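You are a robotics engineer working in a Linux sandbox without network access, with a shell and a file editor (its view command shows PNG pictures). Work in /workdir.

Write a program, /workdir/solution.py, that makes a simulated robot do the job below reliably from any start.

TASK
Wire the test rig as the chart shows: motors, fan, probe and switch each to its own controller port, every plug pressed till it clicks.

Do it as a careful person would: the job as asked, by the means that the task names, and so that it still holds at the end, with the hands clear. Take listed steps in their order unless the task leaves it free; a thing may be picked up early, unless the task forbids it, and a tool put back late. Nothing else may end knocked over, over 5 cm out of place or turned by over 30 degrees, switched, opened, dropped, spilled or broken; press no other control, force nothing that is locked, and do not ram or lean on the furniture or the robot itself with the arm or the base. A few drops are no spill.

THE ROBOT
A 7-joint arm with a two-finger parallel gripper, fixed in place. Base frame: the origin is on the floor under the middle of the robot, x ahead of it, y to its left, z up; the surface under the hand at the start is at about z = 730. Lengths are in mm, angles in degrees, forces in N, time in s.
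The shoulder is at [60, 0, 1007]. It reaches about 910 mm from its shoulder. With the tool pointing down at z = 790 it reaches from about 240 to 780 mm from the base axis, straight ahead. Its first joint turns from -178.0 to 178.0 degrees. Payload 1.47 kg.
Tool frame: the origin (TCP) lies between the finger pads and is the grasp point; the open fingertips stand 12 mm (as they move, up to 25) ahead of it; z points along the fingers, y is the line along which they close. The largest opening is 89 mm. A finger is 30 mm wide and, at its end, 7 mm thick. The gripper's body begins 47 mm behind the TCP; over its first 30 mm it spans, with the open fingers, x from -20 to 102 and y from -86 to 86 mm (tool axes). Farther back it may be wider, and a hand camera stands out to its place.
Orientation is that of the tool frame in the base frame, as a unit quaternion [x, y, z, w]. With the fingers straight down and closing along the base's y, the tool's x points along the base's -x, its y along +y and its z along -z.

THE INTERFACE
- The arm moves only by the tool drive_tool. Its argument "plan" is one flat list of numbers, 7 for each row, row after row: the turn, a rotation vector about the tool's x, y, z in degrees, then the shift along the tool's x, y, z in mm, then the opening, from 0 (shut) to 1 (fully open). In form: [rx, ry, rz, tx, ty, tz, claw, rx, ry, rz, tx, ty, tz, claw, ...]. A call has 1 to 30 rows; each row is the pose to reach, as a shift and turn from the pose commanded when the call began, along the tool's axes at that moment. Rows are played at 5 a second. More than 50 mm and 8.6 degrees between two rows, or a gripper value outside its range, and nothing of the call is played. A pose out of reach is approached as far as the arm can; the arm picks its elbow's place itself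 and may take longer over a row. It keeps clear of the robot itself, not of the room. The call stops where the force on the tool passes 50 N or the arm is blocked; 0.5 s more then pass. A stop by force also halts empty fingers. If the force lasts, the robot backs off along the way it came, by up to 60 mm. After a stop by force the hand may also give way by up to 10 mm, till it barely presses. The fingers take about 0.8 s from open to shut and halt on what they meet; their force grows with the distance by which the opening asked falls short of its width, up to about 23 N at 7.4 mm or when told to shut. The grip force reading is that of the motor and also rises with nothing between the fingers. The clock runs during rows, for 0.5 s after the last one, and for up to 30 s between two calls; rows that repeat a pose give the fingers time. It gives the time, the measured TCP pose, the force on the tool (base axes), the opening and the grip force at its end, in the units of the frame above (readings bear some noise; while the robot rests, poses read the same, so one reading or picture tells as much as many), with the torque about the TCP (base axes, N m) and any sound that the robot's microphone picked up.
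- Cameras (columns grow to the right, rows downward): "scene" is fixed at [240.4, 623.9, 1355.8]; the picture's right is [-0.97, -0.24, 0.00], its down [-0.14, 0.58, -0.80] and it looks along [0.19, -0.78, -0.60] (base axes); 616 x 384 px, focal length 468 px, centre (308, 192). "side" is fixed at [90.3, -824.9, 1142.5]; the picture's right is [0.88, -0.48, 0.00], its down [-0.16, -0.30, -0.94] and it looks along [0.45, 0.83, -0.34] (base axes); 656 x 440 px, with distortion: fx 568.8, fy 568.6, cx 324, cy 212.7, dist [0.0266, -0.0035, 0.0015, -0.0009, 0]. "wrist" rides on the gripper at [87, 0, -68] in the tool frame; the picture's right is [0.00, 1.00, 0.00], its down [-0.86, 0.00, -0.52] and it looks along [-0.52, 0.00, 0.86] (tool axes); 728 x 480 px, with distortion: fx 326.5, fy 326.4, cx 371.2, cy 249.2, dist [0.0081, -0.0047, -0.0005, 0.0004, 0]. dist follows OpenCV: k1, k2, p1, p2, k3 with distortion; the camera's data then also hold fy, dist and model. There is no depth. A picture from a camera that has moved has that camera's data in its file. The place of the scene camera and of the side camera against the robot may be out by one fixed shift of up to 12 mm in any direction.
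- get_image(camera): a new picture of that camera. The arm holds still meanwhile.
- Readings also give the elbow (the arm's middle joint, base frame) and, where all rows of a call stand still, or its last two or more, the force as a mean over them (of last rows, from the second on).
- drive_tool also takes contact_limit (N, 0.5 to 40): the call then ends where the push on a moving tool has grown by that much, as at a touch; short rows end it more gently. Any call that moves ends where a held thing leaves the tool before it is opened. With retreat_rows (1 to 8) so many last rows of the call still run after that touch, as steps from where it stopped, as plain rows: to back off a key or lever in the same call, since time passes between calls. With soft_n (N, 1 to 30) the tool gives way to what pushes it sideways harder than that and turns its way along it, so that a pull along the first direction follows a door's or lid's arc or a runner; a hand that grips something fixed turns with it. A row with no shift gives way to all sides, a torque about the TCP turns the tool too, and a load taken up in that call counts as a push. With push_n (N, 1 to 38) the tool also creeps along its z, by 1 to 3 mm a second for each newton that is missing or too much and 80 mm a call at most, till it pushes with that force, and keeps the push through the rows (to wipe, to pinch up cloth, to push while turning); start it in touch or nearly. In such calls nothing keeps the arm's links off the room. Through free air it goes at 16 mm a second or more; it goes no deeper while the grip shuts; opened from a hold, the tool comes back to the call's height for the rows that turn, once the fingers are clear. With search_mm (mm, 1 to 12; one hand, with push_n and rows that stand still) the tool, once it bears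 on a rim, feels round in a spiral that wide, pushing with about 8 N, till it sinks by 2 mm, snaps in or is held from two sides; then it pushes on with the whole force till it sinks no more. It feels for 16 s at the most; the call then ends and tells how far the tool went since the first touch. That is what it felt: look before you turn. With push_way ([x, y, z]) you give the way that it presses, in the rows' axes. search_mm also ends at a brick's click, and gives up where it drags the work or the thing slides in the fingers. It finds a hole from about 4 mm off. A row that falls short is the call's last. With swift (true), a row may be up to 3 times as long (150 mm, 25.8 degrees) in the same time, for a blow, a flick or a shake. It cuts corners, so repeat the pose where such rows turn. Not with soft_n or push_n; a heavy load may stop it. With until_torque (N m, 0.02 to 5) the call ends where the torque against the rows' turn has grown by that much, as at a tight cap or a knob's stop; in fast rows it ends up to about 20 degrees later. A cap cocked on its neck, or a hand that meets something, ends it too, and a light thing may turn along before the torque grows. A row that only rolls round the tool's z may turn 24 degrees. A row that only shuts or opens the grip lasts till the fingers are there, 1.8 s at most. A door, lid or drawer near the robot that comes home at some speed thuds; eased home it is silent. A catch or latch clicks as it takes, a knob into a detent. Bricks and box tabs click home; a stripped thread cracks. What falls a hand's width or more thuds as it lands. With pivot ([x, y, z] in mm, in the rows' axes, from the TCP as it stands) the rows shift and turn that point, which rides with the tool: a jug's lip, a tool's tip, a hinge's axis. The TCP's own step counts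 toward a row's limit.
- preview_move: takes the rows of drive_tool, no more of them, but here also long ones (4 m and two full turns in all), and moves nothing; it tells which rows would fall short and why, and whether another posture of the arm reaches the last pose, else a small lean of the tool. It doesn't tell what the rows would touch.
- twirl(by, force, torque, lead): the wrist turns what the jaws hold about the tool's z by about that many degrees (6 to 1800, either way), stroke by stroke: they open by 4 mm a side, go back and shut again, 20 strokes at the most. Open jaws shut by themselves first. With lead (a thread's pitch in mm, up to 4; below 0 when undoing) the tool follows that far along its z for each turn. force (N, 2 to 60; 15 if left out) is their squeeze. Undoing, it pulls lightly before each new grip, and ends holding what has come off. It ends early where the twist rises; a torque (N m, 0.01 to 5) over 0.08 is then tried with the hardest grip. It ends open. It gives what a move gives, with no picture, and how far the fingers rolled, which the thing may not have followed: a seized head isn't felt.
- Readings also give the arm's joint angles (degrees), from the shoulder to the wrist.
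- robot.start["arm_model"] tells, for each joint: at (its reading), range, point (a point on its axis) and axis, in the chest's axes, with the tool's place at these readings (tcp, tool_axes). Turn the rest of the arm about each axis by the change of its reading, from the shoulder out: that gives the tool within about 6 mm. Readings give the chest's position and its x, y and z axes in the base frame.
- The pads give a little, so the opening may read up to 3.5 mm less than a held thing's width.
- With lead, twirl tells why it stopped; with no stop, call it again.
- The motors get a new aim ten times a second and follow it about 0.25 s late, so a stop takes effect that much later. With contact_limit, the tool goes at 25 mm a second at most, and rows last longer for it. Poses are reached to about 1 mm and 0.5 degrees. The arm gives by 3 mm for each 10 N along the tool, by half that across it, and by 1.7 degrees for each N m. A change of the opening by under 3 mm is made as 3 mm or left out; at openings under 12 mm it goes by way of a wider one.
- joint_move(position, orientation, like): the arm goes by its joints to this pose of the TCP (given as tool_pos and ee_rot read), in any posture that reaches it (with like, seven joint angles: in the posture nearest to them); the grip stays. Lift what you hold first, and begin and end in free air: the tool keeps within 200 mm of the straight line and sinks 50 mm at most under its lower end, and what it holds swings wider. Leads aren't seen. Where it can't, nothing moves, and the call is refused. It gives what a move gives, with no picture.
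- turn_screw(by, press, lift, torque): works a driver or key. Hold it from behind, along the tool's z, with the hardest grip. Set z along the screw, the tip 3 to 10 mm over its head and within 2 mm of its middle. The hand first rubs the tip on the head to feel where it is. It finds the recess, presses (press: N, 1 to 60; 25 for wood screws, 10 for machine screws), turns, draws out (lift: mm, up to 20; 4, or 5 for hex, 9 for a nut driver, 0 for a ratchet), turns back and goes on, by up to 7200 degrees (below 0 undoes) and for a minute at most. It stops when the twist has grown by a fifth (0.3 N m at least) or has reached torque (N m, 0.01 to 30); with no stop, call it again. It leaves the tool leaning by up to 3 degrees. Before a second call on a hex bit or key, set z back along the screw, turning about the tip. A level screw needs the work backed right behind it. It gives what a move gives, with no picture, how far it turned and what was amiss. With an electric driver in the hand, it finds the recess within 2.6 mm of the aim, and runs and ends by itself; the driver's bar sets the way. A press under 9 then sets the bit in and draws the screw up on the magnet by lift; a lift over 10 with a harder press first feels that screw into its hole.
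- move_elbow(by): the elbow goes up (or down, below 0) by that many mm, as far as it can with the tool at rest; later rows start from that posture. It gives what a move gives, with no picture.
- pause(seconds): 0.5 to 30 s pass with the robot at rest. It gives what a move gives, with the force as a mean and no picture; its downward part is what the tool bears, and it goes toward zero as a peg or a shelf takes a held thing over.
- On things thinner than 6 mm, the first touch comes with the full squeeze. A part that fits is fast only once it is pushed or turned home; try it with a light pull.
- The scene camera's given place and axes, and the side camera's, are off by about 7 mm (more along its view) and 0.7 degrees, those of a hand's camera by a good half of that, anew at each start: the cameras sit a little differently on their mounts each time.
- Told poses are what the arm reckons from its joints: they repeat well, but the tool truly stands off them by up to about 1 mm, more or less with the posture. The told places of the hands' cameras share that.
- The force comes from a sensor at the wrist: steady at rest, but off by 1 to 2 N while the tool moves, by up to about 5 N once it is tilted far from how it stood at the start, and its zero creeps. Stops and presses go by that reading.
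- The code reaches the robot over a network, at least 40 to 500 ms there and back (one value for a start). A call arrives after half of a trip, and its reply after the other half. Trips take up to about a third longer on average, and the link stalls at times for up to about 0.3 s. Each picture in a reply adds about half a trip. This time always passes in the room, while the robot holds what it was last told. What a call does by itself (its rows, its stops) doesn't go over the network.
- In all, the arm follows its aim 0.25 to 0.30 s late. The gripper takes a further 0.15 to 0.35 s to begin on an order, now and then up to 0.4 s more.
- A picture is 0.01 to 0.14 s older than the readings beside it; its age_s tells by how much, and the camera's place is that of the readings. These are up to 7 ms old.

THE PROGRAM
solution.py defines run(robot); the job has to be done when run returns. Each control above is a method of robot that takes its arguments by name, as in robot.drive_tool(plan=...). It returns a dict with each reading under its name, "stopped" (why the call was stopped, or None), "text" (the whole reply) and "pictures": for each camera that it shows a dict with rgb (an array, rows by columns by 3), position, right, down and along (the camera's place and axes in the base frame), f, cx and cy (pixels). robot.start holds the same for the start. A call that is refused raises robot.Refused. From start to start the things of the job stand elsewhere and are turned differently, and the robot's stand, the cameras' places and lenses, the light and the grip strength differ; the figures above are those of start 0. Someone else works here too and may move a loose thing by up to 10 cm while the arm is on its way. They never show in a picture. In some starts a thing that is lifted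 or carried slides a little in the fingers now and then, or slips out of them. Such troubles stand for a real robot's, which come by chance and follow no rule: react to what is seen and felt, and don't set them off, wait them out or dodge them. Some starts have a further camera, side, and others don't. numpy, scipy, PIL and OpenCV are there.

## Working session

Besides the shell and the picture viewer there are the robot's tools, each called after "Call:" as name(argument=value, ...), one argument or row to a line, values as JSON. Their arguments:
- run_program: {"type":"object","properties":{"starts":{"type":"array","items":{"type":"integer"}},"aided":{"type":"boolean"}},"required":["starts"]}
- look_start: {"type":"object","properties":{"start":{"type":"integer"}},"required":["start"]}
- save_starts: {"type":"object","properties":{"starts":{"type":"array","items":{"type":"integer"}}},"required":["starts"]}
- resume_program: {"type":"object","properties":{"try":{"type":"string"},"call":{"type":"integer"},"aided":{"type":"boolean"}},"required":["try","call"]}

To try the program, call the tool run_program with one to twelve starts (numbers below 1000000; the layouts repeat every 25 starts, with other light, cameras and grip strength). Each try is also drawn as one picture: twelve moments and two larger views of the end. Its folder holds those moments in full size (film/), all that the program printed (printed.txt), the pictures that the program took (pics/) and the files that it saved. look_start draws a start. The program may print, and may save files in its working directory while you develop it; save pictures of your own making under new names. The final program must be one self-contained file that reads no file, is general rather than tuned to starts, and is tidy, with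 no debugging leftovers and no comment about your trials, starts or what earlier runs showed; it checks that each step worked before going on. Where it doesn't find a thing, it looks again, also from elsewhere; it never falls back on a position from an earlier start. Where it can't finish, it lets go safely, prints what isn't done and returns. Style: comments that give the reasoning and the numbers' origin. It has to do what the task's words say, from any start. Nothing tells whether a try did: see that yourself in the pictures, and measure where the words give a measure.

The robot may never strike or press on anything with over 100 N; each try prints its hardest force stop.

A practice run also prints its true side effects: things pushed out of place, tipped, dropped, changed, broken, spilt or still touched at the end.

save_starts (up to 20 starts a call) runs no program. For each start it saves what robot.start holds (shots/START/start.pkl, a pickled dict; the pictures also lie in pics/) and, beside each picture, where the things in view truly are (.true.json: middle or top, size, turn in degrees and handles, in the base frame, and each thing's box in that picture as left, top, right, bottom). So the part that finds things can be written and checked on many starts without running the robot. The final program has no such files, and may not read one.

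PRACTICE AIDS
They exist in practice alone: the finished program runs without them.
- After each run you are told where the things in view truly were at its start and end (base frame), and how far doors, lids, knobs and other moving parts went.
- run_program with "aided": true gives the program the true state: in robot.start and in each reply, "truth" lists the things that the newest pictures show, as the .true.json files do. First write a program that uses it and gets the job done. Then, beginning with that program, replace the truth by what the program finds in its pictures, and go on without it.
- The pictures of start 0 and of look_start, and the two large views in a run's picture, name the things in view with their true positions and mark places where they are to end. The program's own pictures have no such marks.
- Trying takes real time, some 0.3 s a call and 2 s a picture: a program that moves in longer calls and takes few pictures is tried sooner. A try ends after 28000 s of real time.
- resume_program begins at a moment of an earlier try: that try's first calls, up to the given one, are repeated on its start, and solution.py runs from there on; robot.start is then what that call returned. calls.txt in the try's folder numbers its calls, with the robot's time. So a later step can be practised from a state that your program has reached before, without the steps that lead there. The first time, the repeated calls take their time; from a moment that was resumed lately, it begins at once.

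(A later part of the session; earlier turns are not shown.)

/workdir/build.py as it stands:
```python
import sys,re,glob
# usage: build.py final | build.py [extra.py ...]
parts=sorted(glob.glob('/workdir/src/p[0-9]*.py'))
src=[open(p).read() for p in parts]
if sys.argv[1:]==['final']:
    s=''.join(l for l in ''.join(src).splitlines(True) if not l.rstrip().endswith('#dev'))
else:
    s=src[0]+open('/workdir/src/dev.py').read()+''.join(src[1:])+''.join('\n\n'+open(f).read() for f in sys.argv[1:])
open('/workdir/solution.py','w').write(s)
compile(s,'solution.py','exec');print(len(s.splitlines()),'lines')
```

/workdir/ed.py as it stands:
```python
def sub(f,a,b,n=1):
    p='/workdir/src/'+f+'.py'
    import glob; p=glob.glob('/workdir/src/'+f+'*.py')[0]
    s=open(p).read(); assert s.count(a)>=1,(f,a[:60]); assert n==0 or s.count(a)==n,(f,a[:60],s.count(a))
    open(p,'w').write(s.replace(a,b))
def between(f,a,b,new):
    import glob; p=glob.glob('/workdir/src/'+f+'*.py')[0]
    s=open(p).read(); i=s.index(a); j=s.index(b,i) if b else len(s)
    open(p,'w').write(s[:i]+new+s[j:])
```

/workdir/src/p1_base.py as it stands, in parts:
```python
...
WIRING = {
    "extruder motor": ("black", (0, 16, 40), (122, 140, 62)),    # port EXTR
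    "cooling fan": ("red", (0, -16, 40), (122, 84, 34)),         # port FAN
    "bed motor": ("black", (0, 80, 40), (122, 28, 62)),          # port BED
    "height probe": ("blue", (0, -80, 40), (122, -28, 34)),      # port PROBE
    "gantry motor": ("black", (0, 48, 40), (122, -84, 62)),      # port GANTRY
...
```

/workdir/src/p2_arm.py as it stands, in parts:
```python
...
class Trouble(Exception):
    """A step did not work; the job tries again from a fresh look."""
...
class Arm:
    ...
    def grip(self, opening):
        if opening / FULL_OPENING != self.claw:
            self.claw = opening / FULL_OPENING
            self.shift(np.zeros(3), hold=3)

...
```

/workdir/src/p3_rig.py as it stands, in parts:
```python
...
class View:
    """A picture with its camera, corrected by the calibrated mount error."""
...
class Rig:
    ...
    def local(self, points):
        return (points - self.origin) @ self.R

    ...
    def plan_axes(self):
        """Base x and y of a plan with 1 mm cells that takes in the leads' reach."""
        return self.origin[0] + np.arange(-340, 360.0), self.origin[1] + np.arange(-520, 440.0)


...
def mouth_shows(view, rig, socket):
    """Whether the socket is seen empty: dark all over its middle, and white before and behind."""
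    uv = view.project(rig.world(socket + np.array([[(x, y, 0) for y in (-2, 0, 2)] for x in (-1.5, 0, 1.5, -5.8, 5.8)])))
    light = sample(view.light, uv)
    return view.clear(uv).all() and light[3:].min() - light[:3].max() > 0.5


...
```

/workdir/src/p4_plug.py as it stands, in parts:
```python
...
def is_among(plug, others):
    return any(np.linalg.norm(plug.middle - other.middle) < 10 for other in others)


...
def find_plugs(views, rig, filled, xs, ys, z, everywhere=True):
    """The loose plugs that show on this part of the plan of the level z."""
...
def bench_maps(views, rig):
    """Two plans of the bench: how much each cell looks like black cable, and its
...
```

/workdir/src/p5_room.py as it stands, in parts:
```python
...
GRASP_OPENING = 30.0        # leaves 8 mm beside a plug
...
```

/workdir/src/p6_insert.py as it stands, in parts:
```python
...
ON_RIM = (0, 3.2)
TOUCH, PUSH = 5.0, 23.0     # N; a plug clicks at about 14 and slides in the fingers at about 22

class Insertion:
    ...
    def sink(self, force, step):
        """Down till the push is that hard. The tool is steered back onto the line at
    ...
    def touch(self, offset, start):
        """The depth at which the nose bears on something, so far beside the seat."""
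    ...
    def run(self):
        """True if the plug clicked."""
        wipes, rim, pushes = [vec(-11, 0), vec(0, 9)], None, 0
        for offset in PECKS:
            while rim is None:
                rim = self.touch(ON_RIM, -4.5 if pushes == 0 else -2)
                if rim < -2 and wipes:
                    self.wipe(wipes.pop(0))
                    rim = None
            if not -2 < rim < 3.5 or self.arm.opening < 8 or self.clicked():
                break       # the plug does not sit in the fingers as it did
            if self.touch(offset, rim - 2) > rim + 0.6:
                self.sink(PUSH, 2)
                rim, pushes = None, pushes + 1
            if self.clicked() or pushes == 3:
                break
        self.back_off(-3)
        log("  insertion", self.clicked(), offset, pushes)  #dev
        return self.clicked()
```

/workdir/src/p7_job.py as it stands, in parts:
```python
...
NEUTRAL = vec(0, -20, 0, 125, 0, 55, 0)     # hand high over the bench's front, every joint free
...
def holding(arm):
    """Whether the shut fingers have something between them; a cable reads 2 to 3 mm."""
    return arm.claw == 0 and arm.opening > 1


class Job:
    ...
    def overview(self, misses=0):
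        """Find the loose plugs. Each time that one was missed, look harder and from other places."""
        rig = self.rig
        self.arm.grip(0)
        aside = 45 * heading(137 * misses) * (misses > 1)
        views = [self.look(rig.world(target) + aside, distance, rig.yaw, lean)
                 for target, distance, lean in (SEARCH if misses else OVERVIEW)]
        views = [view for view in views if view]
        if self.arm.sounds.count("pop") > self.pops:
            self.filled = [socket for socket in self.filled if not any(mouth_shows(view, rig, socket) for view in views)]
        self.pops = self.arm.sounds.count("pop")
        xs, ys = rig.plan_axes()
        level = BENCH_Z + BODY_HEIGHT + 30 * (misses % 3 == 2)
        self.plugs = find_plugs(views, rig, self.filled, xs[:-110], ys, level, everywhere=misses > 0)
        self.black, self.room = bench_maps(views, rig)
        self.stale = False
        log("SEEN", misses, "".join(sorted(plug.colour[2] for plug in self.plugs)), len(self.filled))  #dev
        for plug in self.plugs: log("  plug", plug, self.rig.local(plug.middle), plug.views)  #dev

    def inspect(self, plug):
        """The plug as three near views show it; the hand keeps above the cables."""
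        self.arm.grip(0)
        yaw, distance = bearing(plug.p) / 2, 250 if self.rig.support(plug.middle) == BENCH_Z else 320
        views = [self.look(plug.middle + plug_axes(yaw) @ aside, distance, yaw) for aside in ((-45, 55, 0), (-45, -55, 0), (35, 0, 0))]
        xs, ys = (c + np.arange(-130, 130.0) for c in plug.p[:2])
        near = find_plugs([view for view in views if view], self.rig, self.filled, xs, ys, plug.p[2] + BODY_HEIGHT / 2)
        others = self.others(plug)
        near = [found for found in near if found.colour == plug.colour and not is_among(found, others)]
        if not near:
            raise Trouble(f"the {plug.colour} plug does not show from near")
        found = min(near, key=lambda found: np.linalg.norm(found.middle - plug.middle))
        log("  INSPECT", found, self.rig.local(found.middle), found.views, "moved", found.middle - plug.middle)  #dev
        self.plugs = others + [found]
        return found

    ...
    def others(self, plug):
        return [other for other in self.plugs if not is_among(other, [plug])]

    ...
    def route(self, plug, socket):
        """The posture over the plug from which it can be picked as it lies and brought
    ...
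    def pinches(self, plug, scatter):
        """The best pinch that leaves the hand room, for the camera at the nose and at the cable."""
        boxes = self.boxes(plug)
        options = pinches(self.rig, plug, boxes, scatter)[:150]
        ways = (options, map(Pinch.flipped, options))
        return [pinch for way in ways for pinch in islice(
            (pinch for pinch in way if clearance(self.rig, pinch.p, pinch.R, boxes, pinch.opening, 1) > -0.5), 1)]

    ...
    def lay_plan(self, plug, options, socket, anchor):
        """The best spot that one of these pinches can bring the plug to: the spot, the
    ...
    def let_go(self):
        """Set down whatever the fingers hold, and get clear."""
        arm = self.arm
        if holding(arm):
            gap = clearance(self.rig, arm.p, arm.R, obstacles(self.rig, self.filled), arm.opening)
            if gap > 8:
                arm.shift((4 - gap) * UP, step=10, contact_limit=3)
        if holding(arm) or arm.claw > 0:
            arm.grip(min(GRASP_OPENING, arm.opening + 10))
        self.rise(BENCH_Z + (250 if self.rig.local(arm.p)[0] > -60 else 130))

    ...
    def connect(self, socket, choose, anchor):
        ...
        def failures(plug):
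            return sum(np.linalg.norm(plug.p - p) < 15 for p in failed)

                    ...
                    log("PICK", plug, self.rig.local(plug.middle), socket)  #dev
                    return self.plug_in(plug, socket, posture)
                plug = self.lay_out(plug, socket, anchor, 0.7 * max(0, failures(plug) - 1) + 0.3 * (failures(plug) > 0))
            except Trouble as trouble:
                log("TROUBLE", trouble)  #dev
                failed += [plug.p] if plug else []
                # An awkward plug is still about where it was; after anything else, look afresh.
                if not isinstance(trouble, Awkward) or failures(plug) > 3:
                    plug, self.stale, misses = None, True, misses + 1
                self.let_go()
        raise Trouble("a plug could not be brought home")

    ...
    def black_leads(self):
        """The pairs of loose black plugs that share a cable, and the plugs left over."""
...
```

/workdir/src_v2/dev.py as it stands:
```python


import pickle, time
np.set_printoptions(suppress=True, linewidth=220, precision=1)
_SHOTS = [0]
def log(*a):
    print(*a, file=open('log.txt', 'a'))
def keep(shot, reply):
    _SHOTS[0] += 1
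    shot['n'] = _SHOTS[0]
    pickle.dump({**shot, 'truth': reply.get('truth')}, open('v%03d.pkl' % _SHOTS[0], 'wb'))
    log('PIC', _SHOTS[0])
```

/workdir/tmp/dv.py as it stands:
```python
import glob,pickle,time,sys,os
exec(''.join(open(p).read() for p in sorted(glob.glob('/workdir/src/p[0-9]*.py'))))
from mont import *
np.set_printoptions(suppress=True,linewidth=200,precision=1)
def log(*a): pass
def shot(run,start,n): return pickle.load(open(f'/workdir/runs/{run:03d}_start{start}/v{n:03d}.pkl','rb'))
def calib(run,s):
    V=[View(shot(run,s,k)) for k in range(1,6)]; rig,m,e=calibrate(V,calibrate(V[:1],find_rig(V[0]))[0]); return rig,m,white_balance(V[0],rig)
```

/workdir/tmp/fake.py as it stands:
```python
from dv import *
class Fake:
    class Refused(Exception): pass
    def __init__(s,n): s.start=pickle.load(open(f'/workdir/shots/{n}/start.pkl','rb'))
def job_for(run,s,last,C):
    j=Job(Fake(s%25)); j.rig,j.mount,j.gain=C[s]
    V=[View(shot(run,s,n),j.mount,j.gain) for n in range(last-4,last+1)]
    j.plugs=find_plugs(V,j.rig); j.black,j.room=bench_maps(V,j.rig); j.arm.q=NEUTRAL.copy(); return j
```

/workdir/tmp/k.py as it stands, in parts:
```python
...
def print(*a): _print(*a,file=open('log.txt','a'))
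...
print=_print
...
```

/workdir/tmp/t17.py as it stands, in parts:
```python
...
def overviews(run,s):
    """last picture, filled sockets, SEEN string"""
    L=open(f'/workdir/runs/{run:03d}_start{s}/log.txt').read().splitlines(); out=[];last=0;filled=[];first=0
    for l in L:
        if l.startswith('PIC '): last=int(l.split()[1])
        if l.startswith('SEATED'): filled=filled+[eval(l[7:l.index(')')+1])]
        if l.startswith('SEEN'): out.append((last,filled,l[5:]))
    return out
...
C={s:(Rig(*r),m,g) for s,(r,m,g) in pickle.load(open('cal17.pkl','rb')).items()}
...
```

```bash
cd /workdir; cat > x.py <<'E'
from ed import *
sub('p7','''                    plug, self.stale, misses = None, True, misses + 1
''','''                    misses += plug is None or failures(plug) > 1
                    plug, self.stale = None, True
''')
sub('p7','''        others = self.others(plug)
        near = [found for found in near if found.colour == plug.colour and not is_among(found, others)]
        if not near:
            raise Trouble(f"the {plug.colour} plug does not show from near")
        found = min(near, key=lambda found: np.linalg.norm(found.middle - plug.middle))
''','''        near = [found for found in near if not is_among(found, self.others(plug))]
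        self.plugs = self.others(plug) + near
        found = min((found for found in near if found.colour == plug.colour),
                    key=lambda found: np.linalg.norm(found.middle - plug.middle), default=None)
        if found is None:
            raise Trouble(f"the {plug.colour} plug does not show from near")
''')
sub('p7','''        self.plugs = others + [found]
''','')
sub('p7','''        if holding(arm) or arm.claw > 0:
            arm.grip(min(GRASP_OPENING, arm.opening + 10))
''','''        if arm.claw == 0:
            arm.grip(arm.opening + 9)
''')
sub('p6','rim = self.touch(ON_RIM, -4.5 if pushes == 0 else -2)','rim = self.touch(ON_RIM, -2.5)')
sub('p6','''                self.sink(PUSH, 2)
''','''                if self.sink(PUSH, 2) > rim + 2:
                    self.sink(PUSH + 7, 2)      # it is in, and the socket keeps it straight
''')
sub('p6','TOUCH, PUSH = 5.0, 23.0 ','TOUCH, PUSH = 5.0, 19.0 ')
E
python x.py; python build.py; grep -h " op 0" runs/017_start2/log.txt | head -2 | cut -c1-90; cd tmp; cat > t23.py <<'E'
from t17 import *
from collections import Counter
N=Counter()
socks=[s for _,a,b in WIRING.values() for s in (a,b)]
for s in S:
    rig,m,g=C[s]
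    for last,filled,_ in overviews(17,s)[::2]:
        V=[View(shot(17,s,n),m,g) for n in range(last-4,last+1)]
        for k in socks:
            n=sum(mouth_shows(v,rig,k) for v in V)
            N[s,'filled' if k in filled else 'empty',n>0]+=1
            if (k in filled)==(n>0) and N[s,k]<1: N[s,k]+=1; print(s,last,k,n)
print(sorted((k,v) for k,v in N.items() if len(k)==3))
E
python t23.py
```

```text
1645 lines
   t2 [ 381.6   87.4 1055.5] F [0.  0.  0.1] op 0.0 q [  82  -47  -45  127  -31   90 -133]
   t6 [ 499.8   -0.4 1036.9] F [0.  0.6 0.5] op 0.0 q [  0 -22   0 133   0  50   0]  
2 126 (0, 48, 40) 1
2 146 (0, 16, 40) 1
3 205 (0, 48, 40) 1
3 255 (122, 140, 62) 0
3 265 (0, 80, 40) 1
4 59 (0, -80, 40) 1
4 200 (0, 80, 40) 1
6 78 (0, 16, 40) 1
8 65 (0, -48, 40) 0
8 106 (0, 16, 40) 0
8 126 (0, -16, 40) 1
11 151 (0, 48, 40) 1
11 172 (0, 80, 40) 1
[((2, 'empty', np.True_), 114), ((2, 'filled', np.False_), 85), ((2, 'filled', np.True_), 5), ((3, 'empty', np.False_), 1), ((3, 'empty', np.True_), 110), ((3, 'filled', np.False_), 126), ((3, 'filled', np.True_), 3), ((4, 'empty', np.True_), 64), ((4, 'filled', np.False_), 66), ((4, 'filled', np.True_), 2), ((6, 'empty', np.True_), 53), ((6, 'filled', np.False_), 77), ((6, 'filled', np.True_), 2), ((8, 'empty', np.False_), 8), ((8, 'empty', np.True_), 177), ((8, 'filled', np.False_), 75), ((8, 'filled', np.True_), 4), ((11, 'empty', np.True_), 71), ((11, 'filled', np.False_), 82), ((11, 'filled', np.True_), 3)]
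```

```bash
cd /workdir/tmp; cat > t23.py <<'E'
from t17 import *
from collections import Counter
N=Counter()
socks=[s for _,a,b in WIRING.values() for s in (a,b)]
for s in S:
    rig,m,g=C[s]
    for last,filled,_ in overviews(17,s)[::2]:
        V=[View(shot(17,s,n),m,g) for n in range(last-4,last+1)]
        for k in socks:
            n=sum(mouth_shows(v,rig,k) for v in V)
            N['filled' if k in filled else 'empty',k[0],min(int(n),3)]+=1
print(sorted(N.items()))
E
python t23.py
```

```text
[(('empty', 0, 0), 8), (('empty', 0, 1), 69), (('empty', 0, 2), 99), (('empty', 0, 3), 67), (('empty', 122, 0), 1), (('empty', 122, 1), 12), (('empty', 122, 2), 128), (('empty', 122, 3), 214), (('filled', 0, 0), 302), (('filled', 0, 1), 19), (('filled', 122, 0), 209)]
```

```bash
cd /workdir; cat > x.py <<'E'
from ed import *
sub('p7','''            self.filled = [socket for socket in self.filled if not any(mouth_shows(view, rig, socket) for view in views)]
''','''            # A black cable can pass for a mouth in one view, but not in two.
            self.filled = [socket for socket in self.filled if sum(mouth_shows(view, rig, socket) for view in views) < 2]
''')
E
python x.py; python build.py; cd tmp; cat > t24.py <<'E'
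from t17 import *
from fake import Fake
def job_for(run,s,last,filled,CC):
    j=Job(Fake(s%25)); j.rig,j.mount,j.gain=CC[s]; j.filled=list(filled)
    V=[View(shot(run,s,n),j.mount,j.gain) for n in range(last-4,last+1)]
    xs,ys=j.rig.plan_axes()
    j.plugs=find_plugs(V,j.rig,filled,xs[:-110],ys,740,False); j.black,j.room=bench_maps(V,j.rig); j.arm.q=NEUTRAL.copy(); return j
if __name__=='__main__':
  for s,last in ((2,235),(3,190),(8,279),(11,202),(6,164)):
    filled=[o[1] for o in overviews(17,s) if o[0]==last][0]
    j=job_for(17,s,last,filled,C)
    t=time.time(); pairs,odd=j.black_leads(); print(s,last,len(pairs),len(odd),round(time.time()-t,1))
    for plug in j.plugs:
      for anchor in (None,(0,48,40)):
        socket=(122,-84,62) if anchor else (0,48,40)
        t=time.time(); r=j.route(plug,socket) is not None; op=j.pinches(plug,0)
        try:
            j.spots=[]
            spot,pinch,chain=j.lay_plan(plug,op,socket,anchor) if op else (None,)*3
            print('  ',plug.colour,j.rig.local(plug.middle).round(),round(plug.yaw),r,len(op),anchor,spot and (j.rig.local(spot.middle).round(),round(spot.yaw),int(pinch.along)),round(time.time()-t,1))
        except Trouble as e: print('  ',plug,j.rig.local(plug.middle).round(),anchor,e,round(time.time()-t,1))
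E
python t24.py
```

```text
1646 lines
2 235 0 2 0.2
   yellow [-56. 184.   5.] 87 False 0 None None 0.0
   yellow [-56. 184.   5.] 87 False 0 (0, 48, 40) None 0.1
   <black [606.9 271.1 736.9] y125 d21 r1 s0.99> [  7. 186.   7.] None found no way to lay the black plug out 0.4
   black [  7. 186.   7.] 125 False 2 (0, 48, 40) (array([-204.,  244.,    5.]), 136, 15) 1.2
   <yellow [ 639.5 -110.   737.8] y-39 d13 r11 s0.92> [  40. -195.    8.] None found no way to lay the yellow plug out 0.3
   yellow [  40. -195.    8.] -39 False 2 (0, 48, 40) (array([-146., -218.,    5.]), -119, 12) 1.2
   <black [536.3 288.8 735.8] y-125 d13 r8 s0.84> [-63. 204.   6.] None found no way to lay the black plug out 0.4
   black [-63. 204.   6.] -125 False 2 (0, 48, 40) (array([-204.,  244.,    5.]), 136, -21) 1.3
3 190 1 1 0.2
   <blue [ 462.8 -191.9  735.4] y-136 d3 r72 s0.84> [ -36. -177.    5.] None found no way to lay the blue plug out 0.3
   blue [ -36. -177.    5.] -136 False 2 (0, 48, 40) (array([-146., -218.,    5.]), -119, 0) 1.3
   black [-61. 149.   5.] 79 False 0 None None 0.0
   black [-61. 149.   5.] 79 False 0 (0, 48, 40) None 0.0
   <black [536.4 200.4 735.2] y-177 d-2 r1 s1.00> [ 38. 215.   5.] None found no way to lay the black plug out 0.3
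   black [ 38. 215.   5.] -177 False 2 (0, 48, 40) (array([-185., -194.,    5.]), -127, 0) 1.4
   <black [533.6 244.3 735.3] y-177 d-1 r0 s1.00> [ 35. 259.   5.] None found no way to lay the black plug out 0.3
   black [ 35. 259.   5.] -177 False 2 (0, 48, 40) (array([-185., -194.,    5.]), -127, 0) 1.2
8 279 0 3 0.3
   <black [ 503.2 -246.8  735.4] y-121 d3 r-39 s0.88> [   5. -183.    5.] None found no way to lay the black plug out 0.4
   <black [ 503.2 -246.8  735.4] y-121 d3 r-39 s0.88> [   5. -183.    5.] (0, 48, 40) found no way to lay the black plug out 0.3
   <black [494.2 121.1 739.9] y123 d14 r-39 s0.90> [ -4. 185.  10.] None found no way to lay the black plug out 0.4
   <black [494.2 121.1 739.9] y123 d14 r-39 s0.90> [ -4. 185.  10.] (0, 48, 40) found no way to lay the black plug out 0.3
   <yellow [ 310.6 -232.8  738.5] y167 d7 r-52 s0.89> [-187. -169.    9.] None found no way to lay the yellow plug out 0.3
   <yellow [ 310.6 -232.8  738.5] y167 d7 r-52 s0.89> [-187. -169.    9.] (0, 48, 40) found no way to lay the yellow plug out 0.2
   <black [ 374.4 -123.1  738.7] y-150 d15 r-88 s0.86> [-123.  -59.    9.] None found no way to lay the black plug out 0.3
   <black [ 374.4 -123.1  738.7] y-150 d15 r-88 s0.86> [-123.  -59.    9.] (0, 48, 40) found no way to lay the black plug out 0.3
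11 202 0 2 0.2
   <black [ 601.9 -148.3  737.9] y-40 d18 r11 s0.82> [ 104. -183.    8.] None found no way to lay the black plug out 0.4
   <black [ 601.9 -148.3  737.9] y-40 d18 r11 s0.82> [ 104. -183.    8.] (0, 48, 40) found no way to lay the black plug out 0.3
   <black [424.2 200.1 737.3] y147 d16 r-5 s0.91> [-73. 165.   7.] None found no way to lay the black plug out 0.4
   <black [424.2 200.1 737.3] y147 d16 r-5 s0.91> [-73. 165.   7.] (0, 48, 40) found no way to lay the black plug out 0.3
6 164 1 1 0.2
   <black [510.  177.6 734.2] y-134 d1 r1 s0.99> [-88. 142.   4.] None found no way to lay the black plug out 0.3
   black [-88. 142.   4.] -134 False 2 (0, 48, 40) (array([-146., -218.,    5.]), -119, 0) 1.4
   <black [436.3 238.4 734.4] y-154 d0 r0 s1.00> [-162.  203.    4.] None found no way to lay the black plug out 0.3
   black [-162.  203.    4.] -154 True 2 (0, 48, 40) (array([-146., -218.,    5.]), -119, 0) 1.4
   <black [ 714.9 -159.9  737. ] y-46 d14 r3 s0.94> [ 117. -195.    7.] None found no way to lay the black plug out 0.6
   black [ 117. -195.    7.] -46 False 2 (0, 48, 40) (array([-146., -218.,    5.]), -119, 6) 1.4
   blue [151. 201.   5.] 95 False 0 None None 0.3
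   blue [151. 201.   5.] 95 False 0 (0, 48, 40) None 0.3
```

```bash
cd /workdir/tmp; sed -i 's/    j=job_for(17,s,last,filled,C)/    j=job_for(17,s,last,filled,C); j.filled=[k for k in filled if k not in ((0,80,40),(122,28,62))]/; s/socket=(122,-84,62) if anchor else (0,48,40)/socket=(122,28,62) if anchor else (0,80,40)/; s/for anchor in (None,(0,48,40))/for anchor in (None,(0,80,40))/' t24.py; python t24.py | tail -32
```

```text
3 190 1 1 0.2
   blue [ -36. -177.    5.] -136 False 2 None (array([ -65., -244.,    5.]), -130, 0) 1.4
   blue [ -36. -177.    5.] -136 False 2 (0, 80, 40) (array([-146., -193.,    5.]), -118, 0) 1.5
   black [-61. 149.   5.] 79 False 0 None None 0.0
   black [-61. 149.   5.] 79 False 0 (0, 80, 40) None 0.0
   black [ 38. 215.   5.] -177 False 2 None (array([-102.,  249.,    5.]), 176, 0) 1.3
   black [ 38. 215.   5.] -177 False 2 (0, 80, 40) (array([-146., -193.,    5.]), -118, 0) 1.3
   black [ 35. 259.   5.] -177 False 2 None (array([-102.,  250.,    5.]), -177, 0) 1.1
   black [ 35. 259.   5.] -177 False 2 (0, 80, 40) (array([-146., -193.,    5.]), -118, 0) 1.1
8 279 0 3 0.3
   black [   5. -183.    5.] -121 False 2 None (array([ -66., -268.,    5.]), -124, -6) 1.5
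   black [   5. -183.    5.] -121 False 2 (0, 80, 40) (array([-127., -218.,    5.]), -113, -6) 1.3
   black [ -4. 185.  10.] 123 False 2 None (array([-85., 244.,   5.]), 131, 15) 2.0
   black [ -4. 185.  10.] 123 False 2 (0, 80, 40) (array([-204.,  245.,    5.]), 141, 15) 1.6
   yellow [-187. -169.    9.] 167 False 2 None (array([-202., -273.,    5.]), -163, 0) 1.6
   yellow [-187. -169.    9.] 167 True 2 (0, 80, 40) (array([-127., -218.,    5.]), -113, 0) 2.2
   black [-123.  -59.    9.] -150 False 2 None (array([-203., -121.,    5.]), -147, 0) 1.5
   black [-123.  -59.    9.] -150 False 2 (0, 80, 40) (array([-204., -119.,    5.]), -136, 0) 1.3
11 202 0 2 0.2
   black [ 104. -183.    8.] -40 False 2 None (array([ -88., -267.,    5.]), -105, -15) 1.3
   black [ 104. -183.    8.] -40 False 2 (0, 80, 40) (array([-146., -193.,    5.]), -118, -15) 1.2
   black [-73. 165.   7.] 147 False 2 None (array([-124.,  220.,    5.]), 143, 3) 2.2
   black [-73. 165.   7.] 147 False 2 (0, 80, 40) (array([-146., -193.,    5.]), -118, 3) 1.2
6 164 1 1 0.2
   black [-88. 142.   4.] -134 False 2 None (array([-88.,  83.,   5.]), -108, 0) 1.5
   black [-88. 142.   4.] -134 False 2 (0, 80, 40) (array([-146., -193.,    5.]), -118, 0) 1.5
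   black [-162.  203.    4.] -154 False 2 None (array([-87.,  82.,   5.]), -116, 0) 1.4
   black [-162.  203.    4.] -154 True 2 (0, 80, 40) (array([-146., -193.,    5.]), -118, 0) 1.3
   black [ 117. -195.    7.] -46 False 2 None (array([ -68., -267.,    5.]), -105, 6) 1.4
   black [ 117. -195.    7.] -46 False 2 (0, 80, 40) (array([-146., -193.,    5.]), -118, 6) 1.3
   blue [151. 201.   5.] 95 False 0 None None 0.2
   blue [151. 201.   5.] 95 False 0 (0, 80, 40) None 0.2
```

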